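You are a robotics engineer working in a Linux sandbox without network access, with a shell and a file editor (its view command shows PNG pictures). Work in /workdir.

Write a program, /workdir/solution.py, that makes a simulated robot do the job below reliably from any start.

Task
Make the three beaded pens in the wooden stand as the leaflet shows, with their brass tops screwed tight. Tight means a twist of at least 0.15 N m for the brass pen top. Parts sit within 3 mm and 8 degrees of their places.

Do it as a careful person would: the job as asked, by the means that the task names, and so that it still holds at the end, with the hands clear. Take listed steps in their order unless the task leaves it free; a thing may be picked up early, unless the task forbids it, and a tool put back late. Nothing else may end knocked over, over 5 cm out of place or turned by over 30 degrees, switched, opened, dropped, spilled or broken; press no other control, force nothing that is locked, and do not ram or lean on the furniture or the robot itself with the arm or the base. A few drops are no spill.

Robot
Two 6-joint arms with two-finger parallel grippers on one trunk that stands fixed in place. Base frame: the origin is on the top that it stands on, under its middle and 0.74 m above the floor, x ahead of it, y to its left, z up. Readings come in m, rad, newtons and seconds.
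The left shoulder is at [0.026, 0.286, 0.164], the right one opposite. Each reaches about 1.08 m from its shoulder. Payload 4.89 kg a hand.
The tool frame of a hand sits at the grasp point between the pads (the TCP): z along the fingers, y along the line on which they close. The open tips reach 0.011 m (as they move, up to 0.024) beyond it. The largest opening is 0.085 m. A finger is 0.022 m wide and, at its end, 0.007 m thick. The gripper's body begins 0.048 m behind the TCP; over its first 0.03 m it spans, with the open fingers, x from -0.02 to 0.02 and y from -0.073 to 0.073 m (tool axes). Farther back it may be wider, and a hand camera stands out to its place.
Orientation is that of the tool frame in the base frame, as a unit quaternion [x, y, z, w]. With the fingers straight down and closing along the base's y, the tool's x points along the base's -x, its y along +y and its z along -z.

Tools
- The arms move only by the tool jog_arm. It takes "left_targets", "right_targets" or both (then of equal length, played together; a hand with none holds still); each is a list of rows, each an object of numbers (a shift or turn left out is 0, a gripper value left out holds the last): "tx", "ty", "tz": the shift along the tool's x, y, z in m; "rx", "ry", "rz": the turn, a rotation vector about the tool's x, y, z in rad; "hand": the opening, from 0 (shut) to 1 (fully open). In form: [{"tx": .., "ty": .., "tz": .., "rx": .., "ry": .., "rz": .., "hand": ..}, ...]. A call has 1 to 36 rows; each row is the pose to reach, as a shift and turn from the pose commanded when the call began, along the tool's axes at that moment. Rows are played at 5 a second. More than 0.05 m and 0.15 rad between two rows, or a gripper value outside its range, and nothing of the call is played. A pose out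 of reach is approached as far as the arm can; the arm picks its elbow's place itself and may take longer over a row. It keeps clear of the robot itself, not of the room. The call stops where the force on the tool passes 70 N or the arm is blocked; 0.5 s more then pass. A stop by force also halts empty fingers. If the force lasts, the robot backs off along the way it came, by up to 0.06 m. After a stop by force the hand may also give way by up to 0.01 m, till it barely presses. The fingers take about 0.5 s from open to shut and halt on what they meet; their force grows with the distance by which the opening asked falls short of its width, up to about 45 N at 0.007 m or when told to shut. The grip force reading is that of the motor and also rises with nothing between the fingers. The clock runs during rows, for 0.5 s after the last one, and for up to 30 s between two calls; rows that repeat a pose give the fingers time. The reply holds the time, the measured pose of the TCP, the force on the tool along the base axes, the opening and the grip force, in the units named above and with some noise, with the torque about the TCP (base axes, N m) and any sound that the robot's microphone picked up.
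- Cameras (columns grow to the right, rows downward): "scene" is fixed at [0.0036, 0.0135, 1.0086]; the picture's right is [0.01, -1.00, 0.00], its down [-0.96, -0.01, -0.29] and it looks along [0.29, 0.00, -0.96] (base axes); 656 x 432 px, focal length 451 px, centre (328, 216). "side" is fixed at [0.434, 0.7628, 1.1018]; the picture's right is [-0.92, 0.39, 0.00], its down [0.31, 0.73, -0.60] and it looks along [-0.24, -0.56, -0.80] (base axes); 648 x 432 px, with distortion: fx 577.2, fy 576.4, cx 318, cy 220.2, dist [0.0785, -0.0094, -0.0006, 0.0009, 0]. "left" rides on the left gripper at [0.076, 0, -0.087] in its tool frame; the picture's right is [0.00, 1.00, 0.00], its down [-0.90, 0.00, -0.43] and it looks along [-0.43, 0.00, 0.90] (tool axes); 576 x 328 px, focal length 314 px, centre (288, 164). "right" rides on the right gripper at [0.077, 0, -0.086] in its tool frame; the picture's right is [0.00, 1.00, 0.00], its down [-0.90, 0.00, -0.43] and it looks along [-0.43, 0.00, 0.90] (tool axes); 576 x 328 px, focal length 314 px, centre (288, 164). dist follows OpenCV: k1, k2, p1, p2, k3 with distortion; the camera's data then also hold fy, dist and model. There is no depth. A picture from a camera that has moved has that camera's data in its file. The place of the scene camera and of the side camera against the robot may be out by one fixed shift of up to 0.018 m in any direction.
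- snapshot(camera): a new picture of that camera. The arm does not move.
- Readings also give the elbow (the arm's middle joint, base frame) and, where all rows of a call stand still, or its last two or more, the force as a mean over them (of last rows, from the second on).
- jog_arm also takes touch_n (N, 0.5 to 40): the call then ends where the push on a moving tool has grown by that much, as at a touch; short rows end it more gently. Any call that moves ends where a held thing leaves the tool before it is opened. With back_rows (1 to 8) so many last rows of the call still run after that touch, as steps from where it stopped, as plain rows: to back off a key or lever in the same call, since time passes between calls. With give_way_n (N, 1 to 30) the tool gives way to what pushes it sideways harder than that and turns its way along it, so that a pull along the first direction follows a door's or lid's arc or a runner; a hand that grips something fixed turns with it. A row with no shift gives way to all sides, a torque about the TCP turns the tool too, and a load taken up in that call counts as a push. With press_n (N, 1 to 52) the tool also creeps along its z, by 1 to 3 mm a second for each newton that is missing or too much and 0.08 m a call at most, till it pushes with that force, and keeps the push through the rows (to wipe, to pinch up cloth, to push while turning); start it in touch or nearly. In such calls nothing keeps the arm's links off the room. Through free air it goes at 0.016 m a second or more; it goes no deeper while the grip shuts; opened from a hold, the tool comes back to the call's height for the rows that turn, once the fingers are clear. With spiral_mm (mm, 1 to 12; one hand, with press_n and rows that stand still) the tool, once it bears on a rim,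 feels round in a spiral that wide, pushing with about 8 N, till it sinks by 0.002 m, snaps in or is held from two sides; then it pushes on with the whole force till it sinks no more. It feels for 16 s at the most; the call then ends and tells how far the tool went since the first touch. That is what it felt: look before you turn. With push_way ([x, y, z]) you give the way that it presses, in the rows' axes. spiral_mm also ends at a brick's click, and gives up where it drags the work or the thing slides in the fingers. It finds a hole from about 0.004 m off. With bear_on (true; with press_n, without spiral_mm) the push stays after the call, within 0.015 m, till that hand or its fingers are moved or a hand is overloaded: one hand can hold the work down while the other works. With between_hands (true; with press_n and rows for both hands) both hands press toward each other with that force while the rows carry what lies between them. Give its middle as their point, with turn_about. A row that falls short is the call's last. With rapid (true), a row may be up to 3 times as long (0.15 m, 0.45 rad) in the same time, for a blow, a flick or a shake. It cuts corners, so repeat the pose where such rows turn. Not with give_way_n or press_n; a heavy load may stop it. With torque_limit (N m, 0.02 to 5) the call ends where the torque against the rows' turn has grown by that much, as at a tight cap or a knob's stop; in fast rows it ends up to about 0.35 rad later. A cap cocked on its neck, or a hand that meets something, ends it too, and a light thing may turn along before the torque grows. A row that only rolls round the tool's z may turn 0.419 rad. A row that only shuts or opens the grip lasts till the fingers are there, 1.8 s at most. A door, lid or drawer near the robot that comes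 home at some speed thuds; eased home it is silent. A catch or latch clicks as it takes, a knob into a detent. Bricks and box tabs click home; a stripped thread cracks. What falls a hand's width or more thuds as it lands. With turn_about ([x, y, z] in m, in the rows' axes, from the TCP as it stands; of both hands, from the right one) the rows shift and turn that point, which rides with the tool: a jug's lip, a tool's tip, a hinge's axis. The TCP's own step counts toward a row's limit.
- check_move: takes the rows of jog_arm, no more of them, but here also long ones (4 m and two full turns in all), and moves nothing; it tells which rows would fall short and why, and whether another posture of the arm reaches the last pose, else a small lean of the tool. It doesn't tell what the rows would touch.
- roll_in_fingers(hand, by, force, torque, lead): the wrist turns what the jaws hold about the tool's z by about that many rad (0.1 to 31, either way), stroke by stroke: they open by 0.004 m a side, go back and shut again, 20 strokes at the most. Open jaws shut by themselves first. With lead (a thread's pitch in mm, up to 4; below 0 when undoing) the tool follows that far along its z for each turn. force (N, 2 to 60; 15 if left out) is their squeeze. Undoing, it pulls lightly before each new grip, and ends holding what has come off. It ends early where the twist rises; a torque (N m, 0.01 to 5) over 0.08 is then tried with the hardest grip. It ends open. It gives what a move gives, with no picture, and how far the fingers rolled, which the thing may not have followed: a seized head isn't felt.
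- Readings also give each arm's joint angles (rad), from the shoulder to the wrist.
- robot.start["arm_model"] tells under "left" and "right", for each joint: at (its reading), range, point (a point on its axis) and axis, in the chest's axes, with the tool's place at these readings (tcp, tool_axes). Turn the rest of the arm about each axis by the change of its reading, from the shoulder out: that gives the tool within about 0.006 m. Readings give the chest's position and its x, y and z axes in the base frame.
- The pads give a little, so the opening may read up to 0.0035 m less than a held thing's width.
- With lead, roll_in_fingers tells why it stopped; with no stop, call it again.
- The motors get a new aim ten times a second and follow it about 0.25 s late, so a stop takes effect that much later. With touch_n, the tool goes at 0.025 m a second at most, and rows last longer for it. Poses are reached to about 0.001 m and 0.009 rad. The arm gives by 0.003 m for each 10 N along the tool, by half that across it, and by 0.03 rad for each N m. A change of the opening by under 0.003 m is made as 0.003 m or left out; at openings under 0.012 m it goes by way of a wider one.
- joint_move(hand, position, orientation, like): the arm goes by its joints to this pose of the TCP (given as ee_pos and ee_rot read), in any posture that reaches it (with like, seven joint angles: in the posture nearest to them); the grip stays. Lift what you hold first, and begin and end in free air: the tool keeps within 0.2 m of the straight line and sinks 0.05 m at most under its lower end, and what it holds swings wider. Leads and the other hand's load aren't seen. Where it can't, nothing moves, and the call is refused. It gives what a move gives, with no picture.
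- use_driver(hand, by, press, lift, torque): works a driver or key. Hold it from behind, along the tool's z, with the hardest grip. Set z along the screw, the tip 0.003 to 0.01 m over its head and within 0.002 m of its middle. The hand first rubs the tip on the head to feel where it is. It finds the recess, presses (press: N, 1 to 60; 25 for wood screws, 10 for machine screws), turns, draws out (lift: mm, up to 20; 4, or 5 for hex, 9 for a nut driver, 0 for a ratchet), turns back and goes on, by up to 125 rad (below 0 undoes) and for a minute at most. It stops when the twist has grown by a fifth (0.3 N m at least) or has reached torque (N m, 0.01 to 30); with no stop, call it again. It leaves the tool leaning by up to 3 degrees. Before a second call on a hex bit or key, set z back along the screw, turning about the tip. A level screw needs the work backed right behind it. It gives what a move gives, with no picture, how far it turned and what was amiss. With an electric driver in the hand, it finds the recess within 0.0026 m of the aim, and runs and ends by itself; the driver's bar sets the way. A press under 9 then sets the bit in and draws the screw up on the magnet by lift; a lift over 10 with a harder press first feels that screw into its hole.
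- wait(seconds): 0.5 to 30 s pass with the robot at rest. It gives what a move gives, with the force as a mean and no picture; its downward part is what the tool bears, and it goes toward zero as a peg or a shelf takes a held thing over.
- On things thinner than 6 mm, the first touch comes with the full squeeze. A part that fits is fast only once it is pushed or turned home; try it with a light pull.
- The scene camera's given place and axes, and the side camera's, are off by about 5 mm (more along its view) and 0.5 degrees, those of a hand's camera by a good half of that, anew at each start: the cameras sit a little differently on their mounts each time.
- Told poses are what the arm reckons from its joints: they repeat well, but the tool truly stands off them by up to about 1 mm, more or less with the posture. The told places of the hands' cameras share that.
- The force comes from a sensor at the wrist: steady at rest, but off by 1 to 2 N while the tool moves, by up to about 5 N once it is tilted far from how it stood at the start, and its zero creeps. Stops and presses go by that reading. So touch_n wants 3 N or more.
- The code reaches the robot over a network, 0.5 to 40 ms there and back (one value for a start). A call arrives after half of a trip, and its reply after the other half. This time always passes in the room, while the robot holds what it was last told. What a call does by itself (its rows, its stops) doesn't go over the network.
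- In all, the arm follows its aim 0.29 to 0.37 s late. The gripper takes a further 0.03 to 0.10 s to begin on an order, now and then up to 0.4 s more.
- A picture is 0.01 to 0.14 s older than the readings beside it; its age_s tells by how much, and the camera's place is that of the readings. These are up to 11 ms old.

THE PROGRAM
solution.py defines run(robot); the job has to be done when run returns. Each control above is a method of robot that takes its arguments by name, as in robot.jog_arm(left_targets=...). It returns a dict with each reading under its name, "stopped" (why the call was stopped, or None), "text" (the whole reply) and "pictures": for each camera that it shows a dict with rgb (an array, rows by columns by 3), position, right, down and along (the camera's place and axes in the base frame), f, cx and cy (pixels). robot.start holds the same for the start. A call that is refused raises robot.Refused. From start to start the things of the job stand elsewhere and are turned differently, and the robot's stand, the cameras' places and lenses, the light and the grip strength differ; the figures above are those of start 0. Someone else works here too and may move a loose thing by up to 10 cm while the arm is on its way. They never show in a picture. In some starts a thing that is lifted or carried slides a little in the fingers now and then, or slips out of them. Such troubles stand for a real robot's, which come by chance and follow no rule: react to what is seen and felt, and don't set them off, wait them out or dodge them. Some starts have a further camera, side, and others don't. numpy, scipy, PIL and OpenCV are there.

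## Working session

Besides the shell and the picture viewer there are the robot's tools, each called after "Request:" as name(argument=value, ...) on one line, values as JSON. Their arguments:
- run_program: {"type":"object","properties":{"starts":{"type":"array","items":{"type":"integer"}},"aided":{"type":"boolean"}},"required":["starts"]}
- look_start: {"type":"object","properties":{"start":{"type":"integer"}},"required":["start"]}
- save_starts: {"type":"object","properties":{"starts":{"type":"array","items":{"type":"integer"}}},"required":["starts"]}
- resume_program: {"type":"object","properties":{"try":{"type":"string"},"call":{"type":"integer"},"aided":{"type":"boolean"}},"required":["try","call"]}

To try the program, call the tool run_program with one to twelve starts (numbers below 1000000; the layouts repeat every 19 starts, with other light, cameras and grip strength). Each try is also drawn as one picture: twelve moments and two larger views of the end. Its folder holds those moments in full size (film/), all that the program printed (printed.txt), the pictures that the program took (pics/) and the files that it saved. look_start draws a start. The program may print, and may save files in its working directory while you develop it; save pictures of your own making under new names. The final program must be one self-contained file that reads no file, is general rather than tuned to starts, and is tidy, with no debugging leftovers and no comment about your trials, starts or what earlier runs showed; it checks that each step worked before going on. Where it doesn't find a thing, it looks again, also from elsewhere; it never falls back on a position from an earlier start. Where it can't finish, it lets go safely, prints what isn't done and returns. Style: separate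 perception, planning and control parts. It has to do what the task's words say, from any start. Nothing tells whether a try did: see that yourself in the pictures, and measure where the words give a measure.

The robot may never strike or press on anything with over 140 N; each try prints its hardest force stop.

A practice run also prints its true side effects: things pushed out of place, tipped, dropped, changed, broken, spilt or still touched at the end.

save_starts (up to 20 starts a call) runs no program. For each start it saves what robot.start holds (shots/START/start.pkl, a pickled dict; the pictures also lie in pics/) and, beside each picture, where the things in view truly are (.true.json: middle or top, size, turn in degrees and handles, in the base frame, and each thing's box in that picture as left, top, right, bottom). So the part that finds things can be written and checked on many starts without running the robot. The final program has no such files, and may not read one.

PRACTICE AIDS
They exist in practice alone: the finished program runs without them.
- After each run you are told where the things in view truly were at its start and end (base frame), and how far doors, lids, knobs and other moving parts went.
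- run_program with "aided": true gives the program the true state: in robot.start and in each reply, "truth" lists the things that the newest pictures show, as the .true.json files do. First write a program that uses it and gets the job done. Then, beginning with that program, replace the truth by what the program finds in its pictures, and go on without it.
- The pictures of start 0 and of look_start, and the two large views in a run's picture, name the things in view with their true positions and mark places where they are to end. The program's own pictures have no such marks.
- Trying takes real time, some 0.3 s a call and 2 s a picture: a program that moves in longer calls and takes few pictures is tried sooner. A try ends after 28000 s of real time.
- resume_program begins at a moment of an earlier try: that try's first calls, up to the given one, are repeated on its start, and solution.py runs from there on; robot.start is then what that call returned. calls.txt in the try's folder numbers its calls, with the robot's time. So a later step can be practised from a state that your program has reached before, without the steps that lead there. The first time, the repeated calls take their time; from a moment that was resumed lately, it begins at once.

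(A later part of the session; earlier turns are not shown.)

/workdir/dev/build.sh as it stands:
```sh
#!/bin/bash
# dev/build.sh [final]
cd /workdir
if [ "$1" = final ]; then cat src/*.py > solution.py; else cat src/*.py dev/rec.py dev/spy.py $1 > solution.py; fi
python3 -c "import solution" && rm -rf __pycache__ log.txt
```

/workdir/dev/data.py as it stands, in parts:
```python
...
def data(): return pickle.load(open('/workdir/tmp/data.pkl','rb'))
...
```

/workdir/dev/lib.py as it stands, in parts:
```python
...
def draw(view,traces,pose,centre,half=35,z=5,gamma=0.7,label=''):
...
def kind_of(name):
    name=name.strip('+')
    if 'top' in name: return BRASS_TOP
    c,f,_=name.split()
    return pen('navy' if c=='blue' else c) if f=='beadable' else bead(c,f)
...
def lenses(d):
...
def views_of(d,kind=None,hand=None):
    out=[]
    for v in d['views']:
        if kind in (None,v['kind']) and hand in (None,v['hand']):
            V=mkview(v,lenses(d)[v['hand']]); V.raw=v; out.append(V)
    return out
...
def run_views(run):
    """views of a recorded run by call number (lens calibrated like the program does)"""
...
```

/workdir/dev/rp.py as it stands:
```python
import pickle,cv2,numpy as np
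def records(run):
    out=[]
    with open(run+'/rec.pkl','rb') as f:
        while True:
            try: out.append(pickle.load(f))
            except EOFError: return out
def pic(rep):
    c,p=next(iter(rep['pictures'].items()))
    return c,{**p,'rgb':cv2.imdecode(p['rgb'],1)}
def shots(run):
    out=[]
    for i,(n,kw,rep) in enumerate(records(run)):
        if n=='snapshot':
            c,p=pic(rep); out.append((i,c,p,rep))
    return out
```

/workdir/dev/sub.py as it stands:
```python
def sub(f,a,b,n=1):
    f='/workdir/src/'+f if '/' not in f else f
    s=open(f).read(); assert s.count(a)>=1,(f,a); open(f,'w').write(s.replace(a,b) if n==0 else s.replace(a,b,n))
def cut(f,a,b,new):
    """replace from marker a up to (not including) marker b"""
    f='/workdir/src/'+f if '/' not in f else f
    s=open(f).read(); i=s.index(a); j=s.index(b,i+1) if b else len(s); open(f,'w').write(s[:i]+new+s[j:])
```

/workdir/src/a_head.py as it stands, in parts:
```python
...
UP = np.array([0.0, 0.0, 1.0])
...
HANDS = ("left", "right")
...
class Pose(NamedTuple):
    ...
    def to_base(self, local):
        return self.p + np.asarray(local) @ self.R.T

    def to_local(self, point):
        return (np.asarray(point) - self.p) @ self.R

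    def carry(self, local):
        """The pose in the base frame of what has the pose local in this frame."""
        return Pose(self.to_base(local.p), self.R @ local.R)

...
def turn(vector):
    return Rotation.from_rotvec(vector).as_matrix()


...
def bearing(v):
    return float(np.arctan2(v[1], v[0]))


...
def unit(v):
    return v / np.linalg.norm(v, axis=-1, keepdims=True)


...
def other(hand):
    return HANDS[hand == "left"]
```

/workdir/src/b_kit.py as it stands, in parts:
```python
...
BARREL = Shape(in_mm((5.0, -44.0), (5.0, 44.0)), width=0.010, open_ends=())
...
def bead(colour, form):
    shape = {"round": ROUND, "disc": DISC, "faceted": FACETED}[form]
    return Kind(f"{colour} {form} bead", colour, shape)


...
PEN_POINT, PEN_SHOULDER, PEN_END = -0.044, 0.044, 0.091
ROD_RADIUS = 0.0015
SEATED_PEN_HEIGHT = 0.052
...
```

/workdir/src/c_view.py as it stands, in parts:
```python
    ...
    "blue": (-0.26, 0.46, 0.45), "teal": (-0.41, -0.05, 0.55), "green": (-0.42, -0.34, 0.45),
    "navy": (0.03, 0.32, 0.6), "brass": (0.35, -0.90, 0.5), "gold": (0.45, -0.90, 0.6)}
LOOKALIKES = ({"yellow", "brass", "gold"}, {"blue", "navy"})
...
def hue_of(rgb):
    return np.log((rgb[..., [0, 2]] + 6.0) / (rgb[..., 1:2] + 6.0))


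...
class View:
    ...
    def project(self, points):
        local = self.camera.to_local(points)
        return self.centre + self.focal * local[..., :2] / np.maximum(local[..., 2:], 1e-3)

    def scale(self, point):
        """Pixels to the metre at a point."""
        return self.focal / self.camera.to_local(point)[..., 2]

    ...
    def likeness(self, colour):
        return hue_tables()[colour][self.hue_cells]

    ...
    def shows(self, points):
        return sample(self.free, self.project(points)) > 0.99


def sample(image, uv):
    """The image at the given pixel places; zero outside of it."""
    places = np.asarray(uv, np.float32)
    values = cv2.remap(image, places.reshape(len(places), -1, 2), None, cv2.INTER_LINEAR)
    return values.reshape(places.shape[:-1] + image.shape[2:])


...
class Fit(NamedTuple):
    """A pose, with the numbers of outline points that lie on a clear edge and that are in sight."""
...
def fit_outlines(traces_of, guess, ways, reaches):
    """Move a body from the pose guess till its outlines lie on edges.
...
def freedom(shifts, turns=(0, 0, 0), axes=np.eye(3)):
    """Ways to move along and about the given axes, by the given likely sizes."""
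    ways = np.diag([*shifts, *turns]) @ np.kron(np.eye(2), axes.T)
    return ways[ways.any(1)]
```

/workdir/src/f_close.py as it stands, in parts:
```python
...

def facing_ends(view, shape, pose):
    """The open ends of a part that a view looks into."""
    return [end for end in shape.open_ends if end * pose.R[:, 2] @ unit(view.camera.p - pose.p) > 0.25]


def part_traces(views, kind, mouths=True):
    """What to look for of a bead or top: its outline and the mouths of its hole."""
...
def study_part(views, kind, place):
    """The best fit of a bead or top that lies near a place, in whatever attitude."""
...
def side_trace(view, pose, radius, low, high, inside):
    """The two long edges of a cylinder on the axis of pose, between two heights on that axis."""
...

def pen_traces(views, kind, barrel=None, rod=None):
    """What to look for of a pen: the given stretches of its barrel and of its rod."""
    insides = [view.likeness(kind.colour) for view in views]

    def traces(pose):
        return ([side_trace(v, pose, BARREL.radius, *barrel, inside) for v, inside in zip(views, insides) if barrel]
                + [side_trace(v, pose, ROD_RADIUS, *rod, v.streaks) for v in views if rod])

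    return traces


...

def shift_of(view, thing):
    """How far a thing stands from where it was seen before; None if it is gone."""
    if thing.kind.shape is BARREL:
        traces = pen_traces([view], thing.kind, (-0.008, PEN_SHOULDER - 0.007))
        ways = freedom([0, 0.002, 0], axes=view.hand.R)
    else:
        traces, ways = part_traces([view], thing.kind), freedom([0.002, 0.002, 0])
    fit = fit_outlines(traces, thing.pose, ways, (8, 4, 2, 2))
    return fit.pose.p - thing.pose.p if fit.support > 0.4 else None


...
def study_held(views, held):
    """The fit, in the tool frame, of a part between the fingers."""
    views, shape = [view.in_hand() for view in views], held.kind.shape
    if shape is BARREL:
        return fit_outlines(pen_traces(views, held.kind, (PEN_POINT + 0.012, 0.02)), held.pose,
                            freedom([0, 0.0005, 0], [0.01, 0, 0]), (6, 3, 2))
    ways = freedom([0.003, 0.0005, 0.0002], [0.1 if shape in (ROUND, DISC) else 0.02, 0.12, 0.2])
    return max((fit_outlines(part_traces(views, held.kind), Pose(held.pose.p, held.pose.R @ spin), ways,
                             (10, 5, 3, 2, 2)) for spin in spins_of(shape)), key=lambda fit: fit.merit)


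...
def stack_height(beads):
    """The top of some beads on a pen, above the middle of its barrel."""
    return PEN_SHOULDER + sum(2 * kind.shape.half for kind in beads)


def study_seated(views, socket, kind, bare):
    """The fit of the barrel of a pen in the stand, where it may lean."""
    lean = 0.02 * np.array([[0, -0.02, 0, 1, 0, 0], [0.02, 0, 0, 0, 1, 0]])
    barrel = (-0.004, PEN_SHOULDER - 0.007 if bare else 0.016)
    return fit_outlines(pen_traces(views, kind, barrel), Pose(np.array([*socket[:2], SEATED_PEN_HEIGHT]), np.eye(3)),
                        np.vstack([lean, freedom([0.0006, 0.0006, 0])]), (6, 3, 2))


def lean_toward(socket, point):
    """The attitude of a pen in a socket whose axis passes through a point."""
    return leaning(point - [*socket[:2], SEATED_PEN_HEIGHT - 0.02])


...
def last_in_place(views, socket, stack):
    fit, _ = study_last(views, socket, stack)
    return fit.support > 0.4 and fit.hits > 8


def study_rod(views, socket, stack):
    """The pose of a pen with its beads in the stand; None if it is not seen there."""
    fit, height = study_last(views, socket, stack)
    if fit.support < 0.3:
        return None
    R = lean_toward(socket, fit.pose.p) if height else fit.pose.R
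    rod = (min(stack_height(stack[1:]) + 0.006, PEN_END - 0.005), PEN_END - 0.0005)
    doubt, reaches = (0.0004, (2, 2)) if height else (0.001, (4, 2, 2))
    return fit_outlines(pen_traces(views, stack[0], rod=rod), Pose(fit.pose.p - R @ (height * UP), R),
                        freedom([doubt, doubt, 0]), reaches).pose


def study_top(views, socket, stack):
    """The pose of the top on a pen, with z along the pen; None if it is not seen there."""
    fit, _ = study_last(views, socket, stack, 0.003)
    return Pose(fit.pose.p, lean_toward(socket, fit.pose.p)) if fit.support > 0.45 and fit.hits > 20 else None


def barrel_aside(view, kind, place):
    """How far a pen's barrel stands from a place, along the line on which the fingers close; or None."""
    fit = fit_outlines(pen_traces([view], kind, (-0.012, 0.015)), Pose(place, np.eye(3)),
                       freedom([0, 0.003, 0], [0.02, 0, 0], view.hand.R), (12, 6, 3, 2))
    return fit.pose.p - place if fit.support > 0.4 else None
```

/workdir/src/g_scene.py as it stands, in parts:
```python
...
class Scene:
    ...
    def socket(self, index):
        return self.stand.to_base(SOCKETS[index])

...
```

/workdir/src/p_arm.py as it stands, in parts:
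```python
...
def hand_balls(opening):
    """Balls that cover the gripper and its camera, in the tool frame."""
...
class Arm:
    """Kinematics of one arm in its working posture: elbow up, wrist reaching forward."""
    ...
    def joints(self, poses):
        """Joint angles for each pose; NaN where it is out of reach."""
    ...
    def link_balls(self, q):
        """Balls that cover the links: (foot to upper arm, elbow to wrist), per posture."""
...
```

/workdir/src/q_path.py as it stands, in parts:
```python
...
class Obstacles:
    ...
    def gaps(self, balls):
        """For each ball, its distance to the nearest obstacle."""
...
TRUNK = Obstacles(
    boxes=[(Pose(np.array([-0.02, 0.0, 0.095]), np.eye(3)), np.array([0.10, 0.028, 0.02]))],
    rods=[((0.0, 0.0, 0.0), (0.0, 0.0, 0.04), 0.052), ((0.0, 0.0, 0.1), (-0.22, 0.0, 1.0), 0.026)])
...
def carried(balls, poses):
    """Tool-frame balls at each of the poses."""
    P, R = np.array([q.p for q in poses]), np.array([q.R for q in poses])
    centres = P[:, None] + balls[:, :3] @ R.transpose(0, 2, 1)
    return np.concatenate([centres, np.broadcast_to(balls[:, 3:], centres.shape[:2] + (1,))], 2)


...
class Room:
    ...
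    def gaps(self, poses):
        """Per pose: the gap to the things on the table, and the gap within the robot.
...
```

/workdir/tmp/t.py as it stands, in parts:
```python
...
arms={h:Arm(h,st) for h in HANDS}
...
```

View /workdir/tmp/a.png

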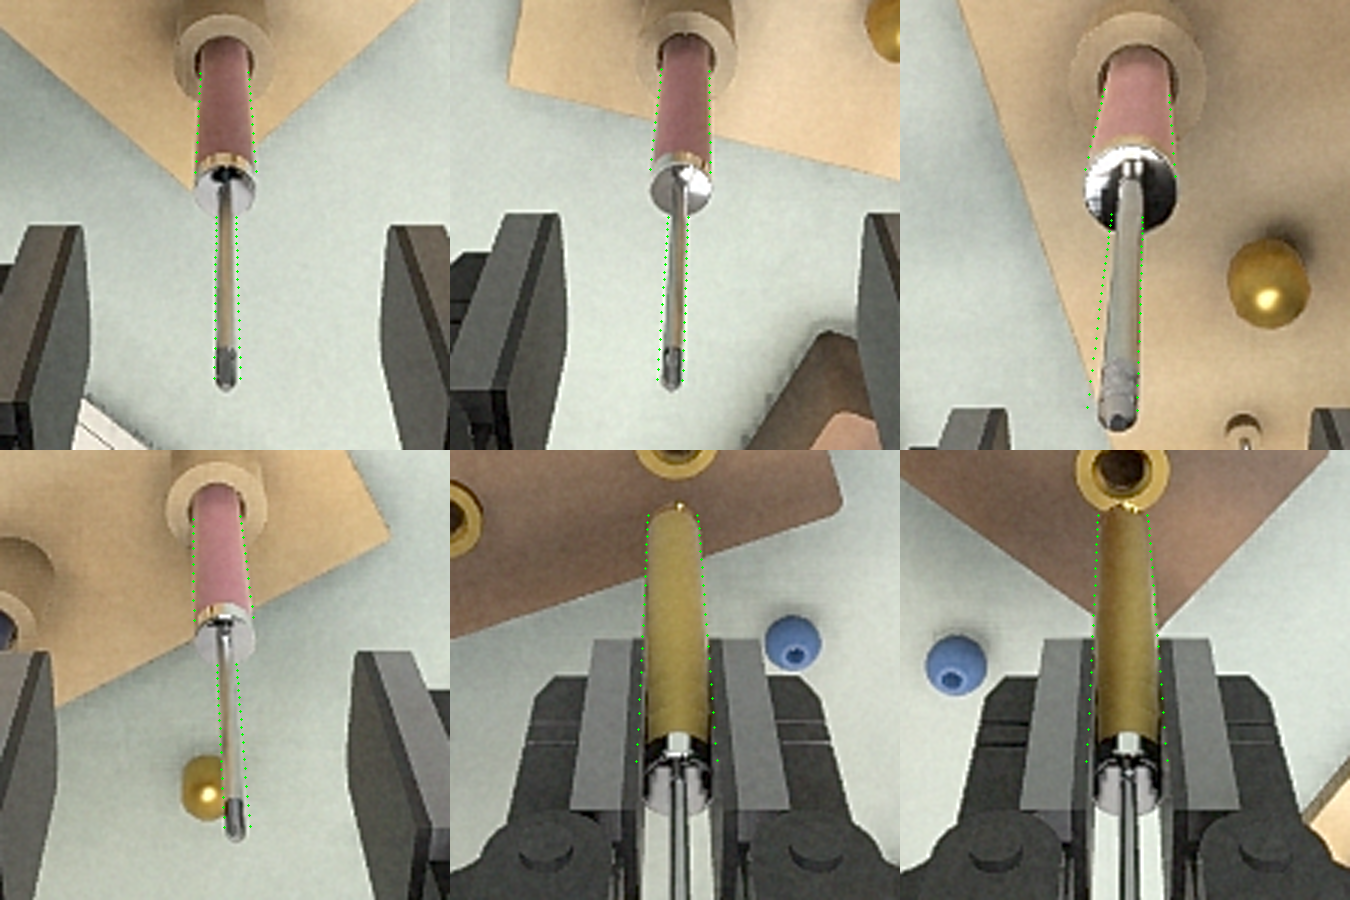

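```bash
cd /workdir && cat > tmp/a.py <<'E'
import sys; sys.path.insert(0,'dev')
from lib import *
np.set_printoptions(suppress=True,precision=2,linewidth=200)
D=data(); H={c:[] for c in ('gold','pink','navy')}; Lk={c:[] for c in H}
for k,d in D.items():
    for V in views_of(d):
        if V.raw['kind']=='leaflet': continue
        for n,t in d['T'].items():
            if 'beadable' not in n: continue
            K=kind_of(n); c=np.array([*t['centre'][:2],0])
            if V.scale(c+.07*UP)<1100 or V.camera.to_local(c+.07*UP)[2]<0: continue
            ac=unit(np.cross(UP,V.camera.p-c))
            P=np.array([[c+z*UP+a*ac for a in (-.0034,0,.0034)] for z in np.linspace(.05,.08,5)])
            if not V.shows(P).all(): continue
            rgb=sample(cv2.GaussianBlur(V.rgb,(0,0),.7),V.project(P))
            H[K.colour].append(np.median(hue_of(rgb)-lenses(d)[V.raw['hand']].cast,0)); Lk[K.colour].append(np.median(sample(V.likeness(K.colour),V.project(P)),0))
for c in H:
    h=np.array(H[c]); print(c,len(h)); print(' mid',np.percentile(h[:,1],[10,30,50,70,90],axis=0).T,'\n side',np.percentile(h[:,[0,2]].reshape(-1,2),[10,30,50,70,90],axis=0).T,'\n lik',np.percentile(Lk[c],[10,30,50,70,90],axis=0).T)
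E
python3 tmp/a.py
```

```text
gold 0Traceback (most recent call last):
  File "/workdir/tmp/a.py", line 18, in <module>
    h=np.array(H[c]); print(c,len(h)); print(' mid',np.percentile(h[:,1],[10,30,50,70,90],axis=0).T,'\n side',np.percentile(h[:,[0,2]].reshape(-1,2),[10,30,50,70,90],axis=0).T,'\n lik',np.percentile(Lk[c],[10,30,50,70,90],axis=0).T)
                                                                  ~^^^^^
IndexError: too many indices for array: array is 1-dimensional, but 2 were indexed
```

```bash
cd /workdir && sed -i 's/<1100/<800/' tmp/a.py && python3 tmp/a.py
```

```text
gold 28
 mid [[ 0.16  0.33  0.39  0.43  0.43]
 [-0.97 -0.92 -0.65 -0.46 -0.12]] 
 side [[ 0.16  0.28  0.32  0.35  0.37]
 [-0.66 -0.53 -0.47 -0.38 -0.11]] 
 lik [[0.   0.32 0.52 0.72 0.94]
 [0.   0.67 0.97 0.99 0.99]
 [0.   0.14 0.79 0.93 0.98]]
pink 20
 mid [[ 0.3   0.39  0.41  0.43  0.46]
 [-0.04  0.01  0.03  0.05  0.07]] 
 side [[ 0.29  0.34  0.35  0.38  0.41]
 [-0.1  -0.06 -0.05 -0.03  0.01]] 
 lik [[0.03 0.1  0.3  0.55 0.62]
 [0.1  0.9  0.93 0.96 0.97]
 [0.06 0.28 0.55 0.81 0.91]]
navy 20
 mid [[ 0.03  0.08  0.09  0.11  0.12]
 [-0.01  0.14  0.18  0.2   0.25]] 
 side [[ 0.1   0.15  0.16  0.18  0.2 ]
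 [-0.1  -0.04  0.    0.05  0.13]] 
 lik [[0.   0.   0.01 0.05 0.12]
 [0.01 0.73 0.87 0.96 0.98]
 [0.   0.04 0.17 0.27 0.77]]
```

```bash
cd /workdir && python3 - <<'E'
import sys; sys.path.insert(0,'dev')
from sub import *
sub('b_kit.py','ROD_RADIUS = 0.0015','ROD_RADIUS = 0.0012')
sub('c_view.py','"navy": (0.03, 0.32, 0.6)','"navy": (0.08, 0.25, 0.55)')
cut('f_close.py','def pen_traces','def shift_of','''def fit_barrel(views, kind, guess, stretch, ways, reaches):
    """Fit a stretch of a pen's barrel. Its glossy sides mirror what is near, so the colour along its middle rates it."""
    likenesses = [view.likeness(kind.colour) for view in views]
    insides = [(likeness + cv2.dilate(likeness, np.ones((1, 7)))) / 2 for likeness in likenesses]

    def traces(pose):
        return [side_trace(view, pose, BARREL.radius, *stretch, inside) for view, inside in zip(views, insides)]

    pose = fit_outlines(traces, guess, ways, reaches).pose
    middle = pose.to_base(np.outer(np.linspace(*stretch, 16), UP))
    colour = np.concatenate([sample(likeness, view.project(middle))[view.shows(middle)]
                             for view, likeness in zip(views, likenesses)])
    return Fit(pose, float(colour.sum()), len(colour))


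def fit_rod(views, guess, low, ways, reaches):
    """Fit a pen's rod from a height on the pen to its end."""
    return fit_outlines(lambda pose: [side_trace(view, pose, ROD_RADIUS, low, PEN_END - 0.001, view.streaks)
                                      for view in views], guess, ways, reaches)


def study_pen(views, kind, place):
    """The best fit of a bare pen that stands near a place."""
    fit = fit_barrel(views, kind, Pose(place, np.eye(3)), BARE_STRETCH,
                     freedom([0.006, 0.006, 0], [0.01, 0.01, 0]), (14, 8, 4, 2))
    ways = np.vstack([freedom([0.0005, 0.0005, 0]), PEN_LEANS])
    return fit._replace(pose=fit_rod(views, fit.pose, PEN_SHOULDER + 0.008, ways, (5, 3, 2)).pose)


''')
sub('f_close.py','''def facing_ends''','''BARE_STRETCH = (-0.005, PEN_SHOULDER - 0.010)
PEN_LEANS = 0.02 * np.array([[0, -0.02, 0, 1, 0, 0], [0.02, 0, 0, 0, 1, 0]])


def facing_ends''')
cut('f_close.py','''    if thing.kind.shape is BARREL:
        traces = pen_traces''','''    return fit.pose.p - thing.pose.p''','''    if thing.kind.shape is BARREL:
        fit = fit_barrel([view], thing.kind, thing.pose, BARE_STRETCH,
                         freedom([0, 0.002, 0], axes=view.hand.R), (8, 4, 2))
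    else:
        fit = fit_outlines(part_traces([view], thing.kind), thing.pose, freedom([0.002, 0.002, 0]), (8, 4, 2, 2))
''')
sub('f_close.py','''        return fit_outlines(pen_traces(views, held.kind, (PEN_POINT + 0.012, 0.02)), held.pose,
                            freedom([0, 0.0005, 0], [0.01, 0, 0]), (6, 3, 2))''','''        return fit_barrel(views, held.kind, held.pose, (PEN_POINT + 0.015, 0.02),
                          freedom([0, 0.0003, 0], [0.005, 0, 0]), (6, 3, 2))''')
cut('f_close.py','''    lean = 0.02 * np.array''','''def lean_toward''','''    return fit_barrel(views, kind, Pose(np.array([*socket[:2], SEATED_PEN_HEIGHT]), np.eye(3)),
                      BARE_STRETCH if bare else (-0.005, 0.014),
                      np.vstack([PEN_LEANS, freedom([0.0006, 0.0006, 0])]), (6, 3, 2))


''')
cut('f_close.py','''    rod = (min(stack_height''','''def study_top''','''    low = min(stack_height(stack[1:]) + 0.006, PEN_END - 0.005)
    doubt, reaches = (0.0004, (2, 2)) if height else (0.001, (5, 3, 2))
    return fit_rod(views, Pose(fit.pose.p - R @ (height * UP), R), low, freedom([doubt, doubt, 0]), reaches).pose


''')
sub('f_close.py','''    fit = fit_outlines(pen_traces([view], kind, (-0.012, 0.015)), Pose(place, np.eye(3)),
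                       freedom([0, 0.003, 0], [0.02, 0, 0], view.hand.R), (12, 6, 3, 2))''','''    fit = fit_barrel([view], kind, Pose(place, np.eye(3)), (-0.012, 0.015),
                     freedom([0, 0.003, 0], [0.02, 0, 0], view.hand.R), (12, 6, 3, 2))''')
sub('f_close.py','return fit.support > 0.4 and fit.hits > 8','return fit.support > 0.4 and fit.hits > 6')
E
dev/build.sh; cat tmp/sv2.py | head -30
```

```text
import sys,time; sys.path.insert(0,'dev')
from lib import *
np.set_printoptions(suppress=True,precision=1,linewidth=170)
D=data()
yaw=lambda P:np.degrees(np.arctan2(P.R[1,0],P.R[0,0]))
kinds=[b for p,bs in RECIPE for b in bs]+[BRASS_TOP]+[p for p,bs in RECIPE]
print(' '*14+' '.join('%-8s'%K.colour for K in kinds))
for k in sorted(D):
    d=D[k]; T=d['T']; vs=survey_views(d); t0=time.time()
    lf=find_leaflet(vs)
    for v in vs: v.hide(leaflet_body(lf))
    B=find_boards(vs); st=find_stand(vs)
    for v in vs: v.hide(st.to_base(corners(STAND_HALF)+[0,0,.021]))
    floor=np.zeros(GRID.shape[:2])
    for b in B: floor[(np.abs(b.to_local(GRID))<BOARD_HALF+.001).all(-1)]=.008
    s='%2d %4.1f %4.1f  '%(k,*map(yaw,B)); worst=0
    for K in kinds:
        c=spot_pens(vs,K) if K.shape is BARREL else spot_parts(vs,K,floor)
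        tr=[np.array(t['centre']) for n,t in T.items() if 'stand' not in n and kind_of(n)==K]
        good=[max([sc for sc,p in c if length((p-t)[:2])<.009],default=0) for t in tr]
        worst=max(worst,*[min([length((p-t)[:2]) for sc,p in c if length((p-t)[:2])<.009],default=0) for t in tr])
        bad=max([sc for sc,p in c if min(length((p-t)[:2]) for t in tr)>=.009],default=0)
        s+='%2d/%2d%s   '%(min(good)*100,bad*100,'!' if bad>=min(good) else ' ')
    print(s,'%.1f'%(worst*1000),'t %.1f'%(time.time()-t0))
```

Request:
run_program(starts=[0], aided=true)

```text
start 0: the program ran to its end; ended at 316 s after 190 calls; force stops 0; side effects: none; picture: runs/019_start0/film.png
truly, at the start (base frame, m): wooden pen stand middle [0.209, -0.041, 0.02], turned -100.0 degrees; red round bead middle [0.244, 0.248, 0.016], turned 38.0 degrees; white disc bead middle [0.305, 0.17, 0.018], turned -90.0 degrees; green faceted bead middle [0.255, 0.332, 0.007], turned 65.0 degrees; gold beadable pen middle [0.29, -0.35, 0.075], turned -90.0 degrees; teal faceted bead middle [0.394, 0.318, 0.007], turned -153.0 degrees; blue round bead middle [0.306, 0.017, 0.008], turned -170.0 degrees; orange disc bead middle [0.305, 0.23, 0.018], turned -90.0 degrees; pink beadable pen middle [0.29, -0.23, 0.075], turned -90.0 degrees; yellow disc bead middle [0.195, 0.23, 0.018], turned -90.0 degrees; purple faceted bead middle [0.142, 0.253, 0.007], turned 156.0 degrees; pink round bead middle [0.247, 0.192, 0.016], turned -170.0 degrees; blue beadable pen middle [0.29, -0.29, 0.075], turned -90.0 degrees; brass pen top middle [0.375, -0.28, 0.008], turned 44.0 degrees; brass pen top middle [0.241, -0.243, 0.016], turned -9.0 degrees; brass pen top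 middle [0.238, -0.333, 0.016], turned 167.0 degrees
truly, at the end (base frame, m): wooden pen stand middle [0.209, -0.041, 0.02], turned -100.0 degrees; red round bead middle [0.22, 0.023, 0.104], turned -4.0 degrees; white disc bead middle [0.305, 0.17, 0.018], turned -90.0 degrees; green faceted bead middle [0.255, 0.332, 0.007], turned 65.0 degrees; gold beadable pen middle [0.22, 0.023, 0.075], turned -16.0 degrees; teal faceted bead middle [0.21, -0.041, 0.103], turned 179.0 degrees; blue round bead middle [0.306, 0.017, 0.008], turned -170.0 degrees; orange disc bead middle [0.305, 0.23, 0.018], turned -90.0 degrees; pink beadable pen middle [0.209, -0.041, 0.075], turned -60.0 degrees; yellow disc bead middle [0.195, 0.23, 0.018], turned -90.0 degrees; purple faceted bead middle [0.142, 0.253, 0.007], turned 156.0 degrees; pink round bead middle [0.247, 0.192, 0.016], turned -170.0 degrees; blue beadable pen middle [0.198, -0.105, 0.075], turned -105.0 degrees; brass pen top middle [0.375, -0.28, 0.008], turned 44.0 degrees; brass pen top middle [0.241, -0.243, 0.016], turned -9.0 degrees; brass pen top middle [0.238, -0.333, 0.016], turned 167.0 degrees
.py", line 1874, in fetch
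    hand = self.take(thing)
  File "solution.py", line 2109, in w
    try: r=fn(*a,**k)
           ~~^^^^^^^^
  File "solution.py", line 1848, in take
    raise Trouble(f"the fingers missed the {thing.kind.name}")
<run_path>.Trouble: the fingers missed the yellow disc bead
```

```bash
cd /workdir && dev/L 019 170 | tail -n +3
```

```text
  #25 t30 reaches gold pen 46 right cost 0.2
  #33 t51 study_pen gold pen [290.2 -350.0 52.0] tilt 0.0 sup 0.78 hits 25 ERR[0.1 0.0 0.5] ttilt 0
  #33 t51 reaches gold pen 70 right cost 0.1
  #36 t55 shift_of [-0.1 -0.1 -0.0] ERR[0.0 -0.1 0.5] ttilt 0
  #40 t64 feel_along right went 84.2 of 85.0 z 101.8 F [-0.2, 0.3, 0.5] None
  #42 t68 take right opening 9.9
  #48 t77 study_held was [0.0 0.0 49.8] now [0.0 0.1 49.8] tilt 179.8 sup 0.98 hits 31 ERR[0.0 -0.3 -0.1] ttilt 0
  #48 t77 fit_stand [208.9 -40.6 0.0] tilt 0.0 sup 0.53 hits 222 d[-1.1 0.5 0.0]
  #51 t84 feel_along right went 36.2 of 37.5 z 101.9 F [0.4, -0.4, 1.2] stopped in row 18 (right hand): the force on the tool changed by as much as was asked; the command
  #54 t87 study_last gold pen n1 [220.3 23.5 52.0] tilt 0.1 sup 0.85 hits 14 ERR[0.3 0.5 0.5] ttilt 0
  #54 t87 add DONE gold pen cpu 15
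  #54 t87 reaches pink pen 122 right cost 0.0
  #61 t97 study_pen pink pen [290.1 -229.9 52.0] tilt 0.1 sup 0.86 hits 28 ERR[0.1 0.1 0.5] ttilt 0
  #61 t97 reaches pink pen 122 right cost 0.1
  #64 t100 shift_of [0.2 -0.1 0.0] ERR[0.4 0.0 0.5] ttilt 0
  #68 t108 feel_along right went 85.1 of 85.0 z 100.9 F [0.5, 0.0, 0.8] None
  #70 t112 take right opening 9.9
  #76 t120 study_held was [-0.5 0.0 49.0] now [-0.5 0.0 49.0] tilt 179.9 sup 0.98 hits 31 ERR[0.3 0.2 0.0] ttilt 0
  #76 t120 fit_stand [209.2 -40.7 0.0] tilt 0.0 sup 0.51 hits 218 d[0.3 -0.1 0.0]
  #78 t126 feel_along right went 35.8 of 37.5 z 101.1 F [0.3, 0.5, 1.0] stopped in row 18 (right hand): the force on the tool changed by as much as was asked; the command
  #81 t129 study_last pink pen n1 [209.5 -40.6 52.0] tilt 0.3 sup 0.87 hits 14 ERR[-0.4 0.5 0.5] ttilt 1
  #81 t129 add DONE pink pen cpu 18
  #81 t129 reaches navy pen 158 right cost 0.0
  #88 t139 study_pen navy pen [290.0 -290.5 52.0] tilt 0.3 sup 0.82 hits 26 ERR[-0.0 -0.4 0.5] ttilt 0
  #88 t139 reaches navy pen 158 right cost 0.0
  #91 t141 shift_of [0.4 0.2 -0.0] ERR[0.4 -0.1 0.5] ttilt 0
  #95 t150 feel_along right went 85.3 of 85.0 z 101.5 F [-0.1, 0.0, 0.1] None
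  #97 t154 take right opening 9.9
  #103 t160 study_held was [-0.2 -0.0 49.6] now [-0.2 -0.0 49.6] tilt 180.0 sup 0.77 hits 25 ERR[0.5 -0.6 -0.1] ttilt 0
  #103 t160 fit_stand [209.1 -41.1 0.0] tilt 0.0 sup 0.51 hits 207 d[-0.1 -0.4 0.0]
  #106 t167 feel_along right went 35.9 of 37.5 z 101.8 F [-1.0, -0.4, 3.9] None
  #109 t171 study_last navy pen n1 [198.4 -105.0 52.0] tilt 0.4 sup 0.77 hits 12 ERR[0.6 0.0 0.5] ttilt 0
  #109 t171 add DONE navy pen cpu 21
  #109 t171 reaches red round bead 376 left cost 0.3
  #118 t187 study_part red round bead n2 [244.2 247.9 17.0] tilt 0.6 sup 0.90 hits 99 ERR[0.2 -0.1 1.0] ttilt 0
  #118 t187 reaches red round bead 356 left cost 0.3
  #121 t193 shift_of [-0.2 -0.2 0.0] ERR[-0.0 -0.3 0.0] ttilt 0
  #125 t200 feel_along left went 40.1 of 40.0 z 34.6 F [0.0, 0.2, 0.8] None
  #127 t203 take left opening 17.7
  #133 t210 study_held was [-0.2 -0.0 18.6] now [0.3 -0.0 18.6] tilt 177.1 sup 0.71 hits 77 ERR[0.2 -0.3 -0.2] ttilt 0
  #133 t210 fit_stand [209.4 -41.3 0.0] tilt 0.0 sup 0.64 hits 200 d[0.2 -0.1 0.0]
  #133 t210 study_last gold pen n2 [220.2 22.9 52.0] tilt 0.2 sup 0.72 hits 23 ERR[0.2 0.0 0.5] ttilt 0
  #133 t210 study_rod tip [220.2 23.4 143.0] ERR[0.4 0.2 0.5] ttilt 0
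  #136 t218 feel_along left went 49.8 of 51.5 z 122.6 F [-0.4, -0.1, 4.0] None
  #139 t221 study_last red round bead n1 [220.3 22.4 104.0] tilt 0.0 sup 0.89 hits 24 ERR[0.3 -0.6 -0.0] ttilt 0
  #139 t221 add DONE red round bead cpu 31
  #139 t221 reaches teal faceted bead 654 left cost 0.3
  #146 t234 study_part teal faceted bead n2 [394.0 318.1 7.5] tilt 0.3 sup 0.79 hits 104 ERR[-0.0 0.1 0.5] ttilt 0
  #146 t234 reaches teal faceted bead 666 left cost 0.3
  #149 t241 shift_of [0.0 -0.4 0.0] ERR[0.0 -0.3 0.0] ttilt 0
  #153 t247 feel_along left went 40.2 of 40.0 z 26.2 F [-0.4, 0.9, 0.3] None
  #155 t251 take left opening 22.8
  #161 t258 study_held was [-0.4 -0.0 19.2] now [-1.0 -0.1 19.2] tilt 178.9 sup 0.77 hits 90 ERR[-0.3 -0.5 -0.6] ttilt 0
  #161 t258 fit_stand [209.4 -41.6 0.0] tilt 0.0 sup 0.63 hits 249 d[0.0 -0.3 0.0]
  #161 t258 study_last pink pen n2 [209.2 -41.4 52.0] tilt 0.2 sup 0.76 hits 24 ERR[0.2 -0.3 0.5] ttilt 0
  #161 t258 study_rod tip [209.0 -41.1 143.0] ERR[0.1 -0.3 0.5] ttilt 0
  #164 t266 feel_along left went 50.3 of 51.5 z 121.7 F [-0.3, 0.3, 3.2] None
  #167 t269 study_last teal faceted bead n1 [209.9 -41.4 103.0] tilt 0.0 sup 0.80 hits 28 ERR[-0.1 -0.4 0.0] ttilt 0
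  #167 t269 add DONE teal faceted bead cpu 42
  #167 t269 reaches yellow disc bead 349 right cost 0.6
  #174 t285 agrees NO
  #175 t285 agrees NO
  #179 t295 study_part yellow disc bead n2 [195.4 229.8 19.8] tilt 1.8 sup 0.89 hits 84 ERR[0.4 -0.2 1.8] ttilt 0
  #179 t295 reaches yellow disc bead 441 left cost 0.3
  #184 t308 shift_of [-0.1 -0.3 0.0] ERR[0.3 -0.4 0.0] ttilt 0
  #188 t314 feel_along left went 31.1 of 40.0 z 44.8 F [-0.2, 0.4, 0.7] None
  #190 t316 take TROUBLE the fingers missed the yellow disc bead
<run_path>.Trouble: the fingers missed the yellow disc bead

END calls 190 t 316
```

```bash
cd /workdir && cat > dev/C <<'E'
#!/usr/bin/env python3
import sys,glob,re; sys.path.insert(0,'/workdir/dev')
from rp import *
r=records(glob.glob('/workdir/runs/'+sys.argv[1]+'*')[0]); a,b=map(int,sys.argv[2:4])
for i in range(a,min(b+1,len(r))):
    n,kw,rep=r[i]
    k={x:(y if 'targets' not in x else '%d rows last %s'%(len(y),{p:round(q,4) for p,q in y[-1].items() if abs(q)>5e-5})) for x,y in kw.items()}
    print('#%d'%i,n,k)
    if isinstance(rep,str): print('   REFUSED',rep); continue
    h='left' if 'left_targets' in kw else 'right'
    if n=='jog_arm': print('   t',rep['time'],rep[h+'_ee_pos'],'F',rep[h+'_contact_force'],'T',rep[h+'_torque'],'o',rep[h+'_opening'])
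    if n!='snapshot':
        t=[l for l in rep['text'].split('\n') if not re.match(r'(time|left_|right_|chest |\w+ joints allow)',l) and l.strip()]
        if t: print('   ',' | '.join(t)[:420])
E
chmod +x dev/C; dev/C 019 172 190
cat > tmp/a.py <<'E'
import sys; sys.path.insert(0,'dev')
from lib import *
V=run_views('019'); K=bead('teal','faceted'); print([i for i in V.numbers if 139<i<170])
vs=[V[i] for i in V.numbers if 139<i<147]
f=study_part(vs,K,np.array([.394,.318,.007])); print(np.degrees(bearing(f.pose.R[:,0])),f.support,f.merit)
print(np.degrees(bearing(V[149].hand.R[:,1])))
ims=[draw(v,part_traces([v],K)(f.pose),f.pose,f.pose.p) for v in vs+[V[149]]]
cv2.imwrite('tmp/a.png',np.hstack(ims)[...,::-1])
E
python3 tmp/a.py
```

```text
#172 jog_arm {'right_targets': "25 rows last {'tx': 0.1472, 'ty': 0.6517, 'tz': 0.1459, 'rx': 0.008, 'ry': -0.0006, 'rz': -2.3562}"}
   t 284.9 [0.1921, 0.2319, 0.2145] F [0.6, 0.2, 0.7] T [0.0, 0.08, 0.0] o 0.0394
#173 snapshot {'camera': 'right'}
#174 check_move {'right_targets': "36 rows last {'tx': 0.0373, 'ty': 0.0202, 'tz': 0.059, 'rx': 0.003, 'ry': -0.0023, 'rz': 3.671}"}
    right hand would fall short: row 36 (row 36: the arm would meet the other arm; short by 0.01 m and 0.0 rad; no clear posture reaches the last pose from here; it does with the tool turned by [-0.07, 0.244, 0.0] rad about the base axes)
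#175 check_move {'right_targets': "36 rows last {'tx': 0.0373, 'ty': 0.0202, 'tz': 0.059, 'rx': 0.003, 'ry': -0.0023, 'rz': 3.671}"}
    right hand would fall short: row 36 (row 36: the arm would meet the other arm; short by 0.01 m and 0.0 rad; no clear posture reaches the last pose from here; it does with the tool turned by [-0.07, 0.244, 0.0] rad about the base axes)
#176 check_move {'right_targets': "36 rows last {'tx': 0.0309, 'ty': 0.0284, 'tz': 0.0591, 'rx': 0.003, 'ry': -0.003, 'rz': 3.9328}"}
    every row is in reach
#177 jog_arm {'right_targets': "22 rows last {'tx': 0.0172, 'ty': 0.0155, 'tz': -0.056, 'rx': 0.0014, 'ry': 0.0001, 'rz': 2.19}"}
   t 290.5 [0.1936, 0.2086, 0.2705] F [0.2, 0.4, 0.9] T [-0.05, 0.04, 0.0] o 0.0394
#178 jog_arm {'right_targets': "21 rows last {'tx': 0.0032, 'ty': -0.0184, 'tz': 0.1151, 'rx': 0.0032, 'ry': 0.0032, 'rz': 1.7411}"}
   t 295.4 [0.1938, 0.1902, 0.156] F [-0.4, -0.1, 0.6] T [0.02, -0.06, 0.02] o 0.0394
#179 snapshot {'camera': 'right'}
#180 check_move {'right_targets': "36 rows last {'tx': -0.6102, 'ty': 0.1456, 'tz': -0.2044, 'rx': -0.0022, 'ry': -0.0022, 'rz': -1.5708}"}
    every row is in reach
#181 jog_arm {'right_targets': "23 rows last {'tx': -0.6102, 'ty': 0.1456, 'tz': -0.2044, 'rx': -0.0022, 'ry': -0.0022, 'rz': -1.5708}"}
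   t 304.2 [0.3394, -0.4199, 0.3609] F [0.4, 0.5, 0.9] T [-0.05, 0.07, 0.0] o 0.0394
#182 check_move {'left_targets': "27 rows last {'tx': 0.1452, 'ty': -0.1895, 'tz': 0.284, 'rx': -0.0027, 'ry': -0.0011, 'rz': 0.7633}"}
    every row is in reach
#183 jog_arm {'left_targets': "13 rows last {'tx': 0.1452, 'ty': -0.1895, 'tz': 0.284, 'rx': -0.0027, 'ry': -0.0011, 'rz': 0.7633}"}
   t 307.5 [0.1948, 0.2304, 0.0761] F [0.4, 0.6, 0.0] T [-0.08, 0.06, 0.01] o 0.0401
#184 snapshot {'camera': 'left'}
#185 jog_arm {'left_targets': "1 rows last {'hand': 0.3751}"}
   t 308.7 [0.1948, 0.2304, 0.076] F [0.0, 0.7, 0.1] T [-0.1, 0.02, 0.01] o 0.032
#186 jog_arm {'left_targets': "4 rows last {'tx': -0.0009, 'ty': -0.0002, 'tz': 0.0004, 'rx': 0.0045, 'ry': 0.0004, 'rz': -0.0011}"}
   t 310.2 [0.1956, 0.2296, 0.0759] F [0.0, 0.4, 0.1] T [-0.04, 0.0, 0.0] o 0.032
#187 jog_arm {'left_targets': "2 rows last {'tx': 0.0002, 'ty': -0.0002, 'tz': 0.0003, 'rx': 0.0045, 'ry': 0.0004, 'rz': -0.0011}"}
   t 311.2 [0.1957, 0.2297, 0.0759] F [-0.1, 0.9, 0.7] T [-0.14, -0.03, 0.01] o 0.032
#188 jog_arm {'left_targets': "12 rows last {'ty': 0.0003, 'tz': 0.04}", 'touch_n': 5.0}
   t 313.7 [0.1954, 0.2298, 0.0448] F [-0.2, 0.4, 0.7] T [-0.07, -0.04, 0.02] o 0.032
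    left hand out of reach, approached as far as the arm can: row 9 (row 9: the arm would meet the robot's body; short by 0.004 m and 0.0 rad)
#189 jog_arm {'left_targets': "1 rows last {'hand': 0.3751}"}
   t 314.6 [0.1954, 0.2298, 0.0448] F [0.1, 0.5, 0.8] T [-0.08, 0.01, 0.02] o 0.032
#190 jog_arm {'left_targets': "5 rows last {'tx': -0.0001, 'ty': -0.0006, 'tz': -0.0308, 'rx': -0.0108, 'rz': -0.0011}"}
   t 316.3 [0.1953, 0.2297, 0.0758] F [-0.1, 0.0, -0.8] T [-0.02, -0.01, -0.02] o 0.032
[143, 146, 149, 158, 161, 167]
-2.987785874629362 0.7893371389016511 76.3850046700359
-33.025966526004495
```

View /workdir/tmp/a.png

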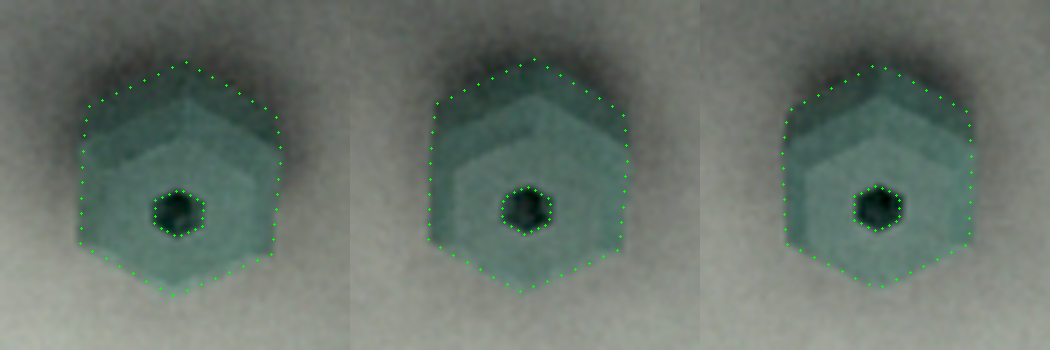

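```bash
cd /workdir && cat > tmp/a.py <<'E'
import sys; sys.path.insert(0,'dev')
from lib import *
np.set_printoptions(suppress=True,precision=3,linewidth=200)
r=records('runs/019_start0'); st=r[0][2]; arms={h:Arm(h,st) for h in HANDS}
def P(rep,h): return Pose(np.array(rep[h+'_ee_pos']),Rotation.from_quat(rep[h+'_ee_rot']).as_matrix())
def rep(h,pose,mate,op):
    A=arms[h]; q=A.joints([pose]); inner,outer=A.link_balls(q); hand=carried(hand_balls(op),[pose])
    whole=np.concatenate([hand,outer,inner[:,4:]],1); M=arms[other(h)]
    mb=np.concatenate([*M.link_balls(M.joints([mate])),carried(hand_balls(.04),[mate])],1)
    def arg(a,b):
        d=np.linalg.norm(a[0,:,None,:3]-b[0,None,:,:3],axis=-1)-a[0,:,None,3]-b[0,None,:,3]; i,j=np.unravel_index(d.argmin(),d.shape); return '%.1f a%d/%d %s b%d %s'%(d.min()*1000,i,a.shape[1],a[0,i],j,b[0,j])
    print(q,'yaw',np.degrees(bearing(-pose.R[:,0])))
    print(' hand-inner',arg(np.concatenate([hand,outer[:,-6:]],1),inner)); print(' mate',arg(whole,mb)); g=TRUNK.gaps(whole)[0]; print(' trunk',g.min()*1000,whole[0,g.argmin()])
rep('left',P(r[188][2],'left'),P(r[188][2],'right'),.032)
p=P(r[172][2],'right'); g=p.carry(Pose(np.array([.0373,.0202,.059]),turn([.003,-.0023,3.671])))
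rep('right',g,P(r[172][2],'left'),.04)
E
python3 tmp/a.py; ls dev
```

```text
[[ 0.328 -0.541  2.774  2.229  1.561 -0.437]] yaw -43.79429561088564
 hand-inner 15.7 a101/105 [0.079 0.272 0.287 0.046] b9 [-0.03   0.305  0.245  0.06 ]
 mate 395.1 a72/135 [0.162 0.182 0.113 0.011] b6 [ 0.132 -0.288  0.164  0.068]
 trunk 163.5691387851464 [0.162 0.182 0.113 0.011]
[[1.124 0.377 1.618 1.996 1.571 2.433]] yaw -74.99971028127487
 hand-inner 262.8 a101/105 [0.15  0.079 0.397 0.046] b15 [-0.004 -0.235  0.515  0.06 ]
 mate 10.2 a98/135 [0.183 0.271 0.25  0.024] b6 [0.132 0.288 0.164 0.068]
 trunk 154.2876556718249 [ 0.003 -0.219  0.559  0.066]
C
L
S
base.py
build.sh
data.py
e1.py
e10.py
e2.py
e3.py
e4.py
e5.py
e6.py
e7.py
e8.py
e9.py
lib.py
mont.py
rec.py
rp.py
spy.py
sub.py
z.py
```

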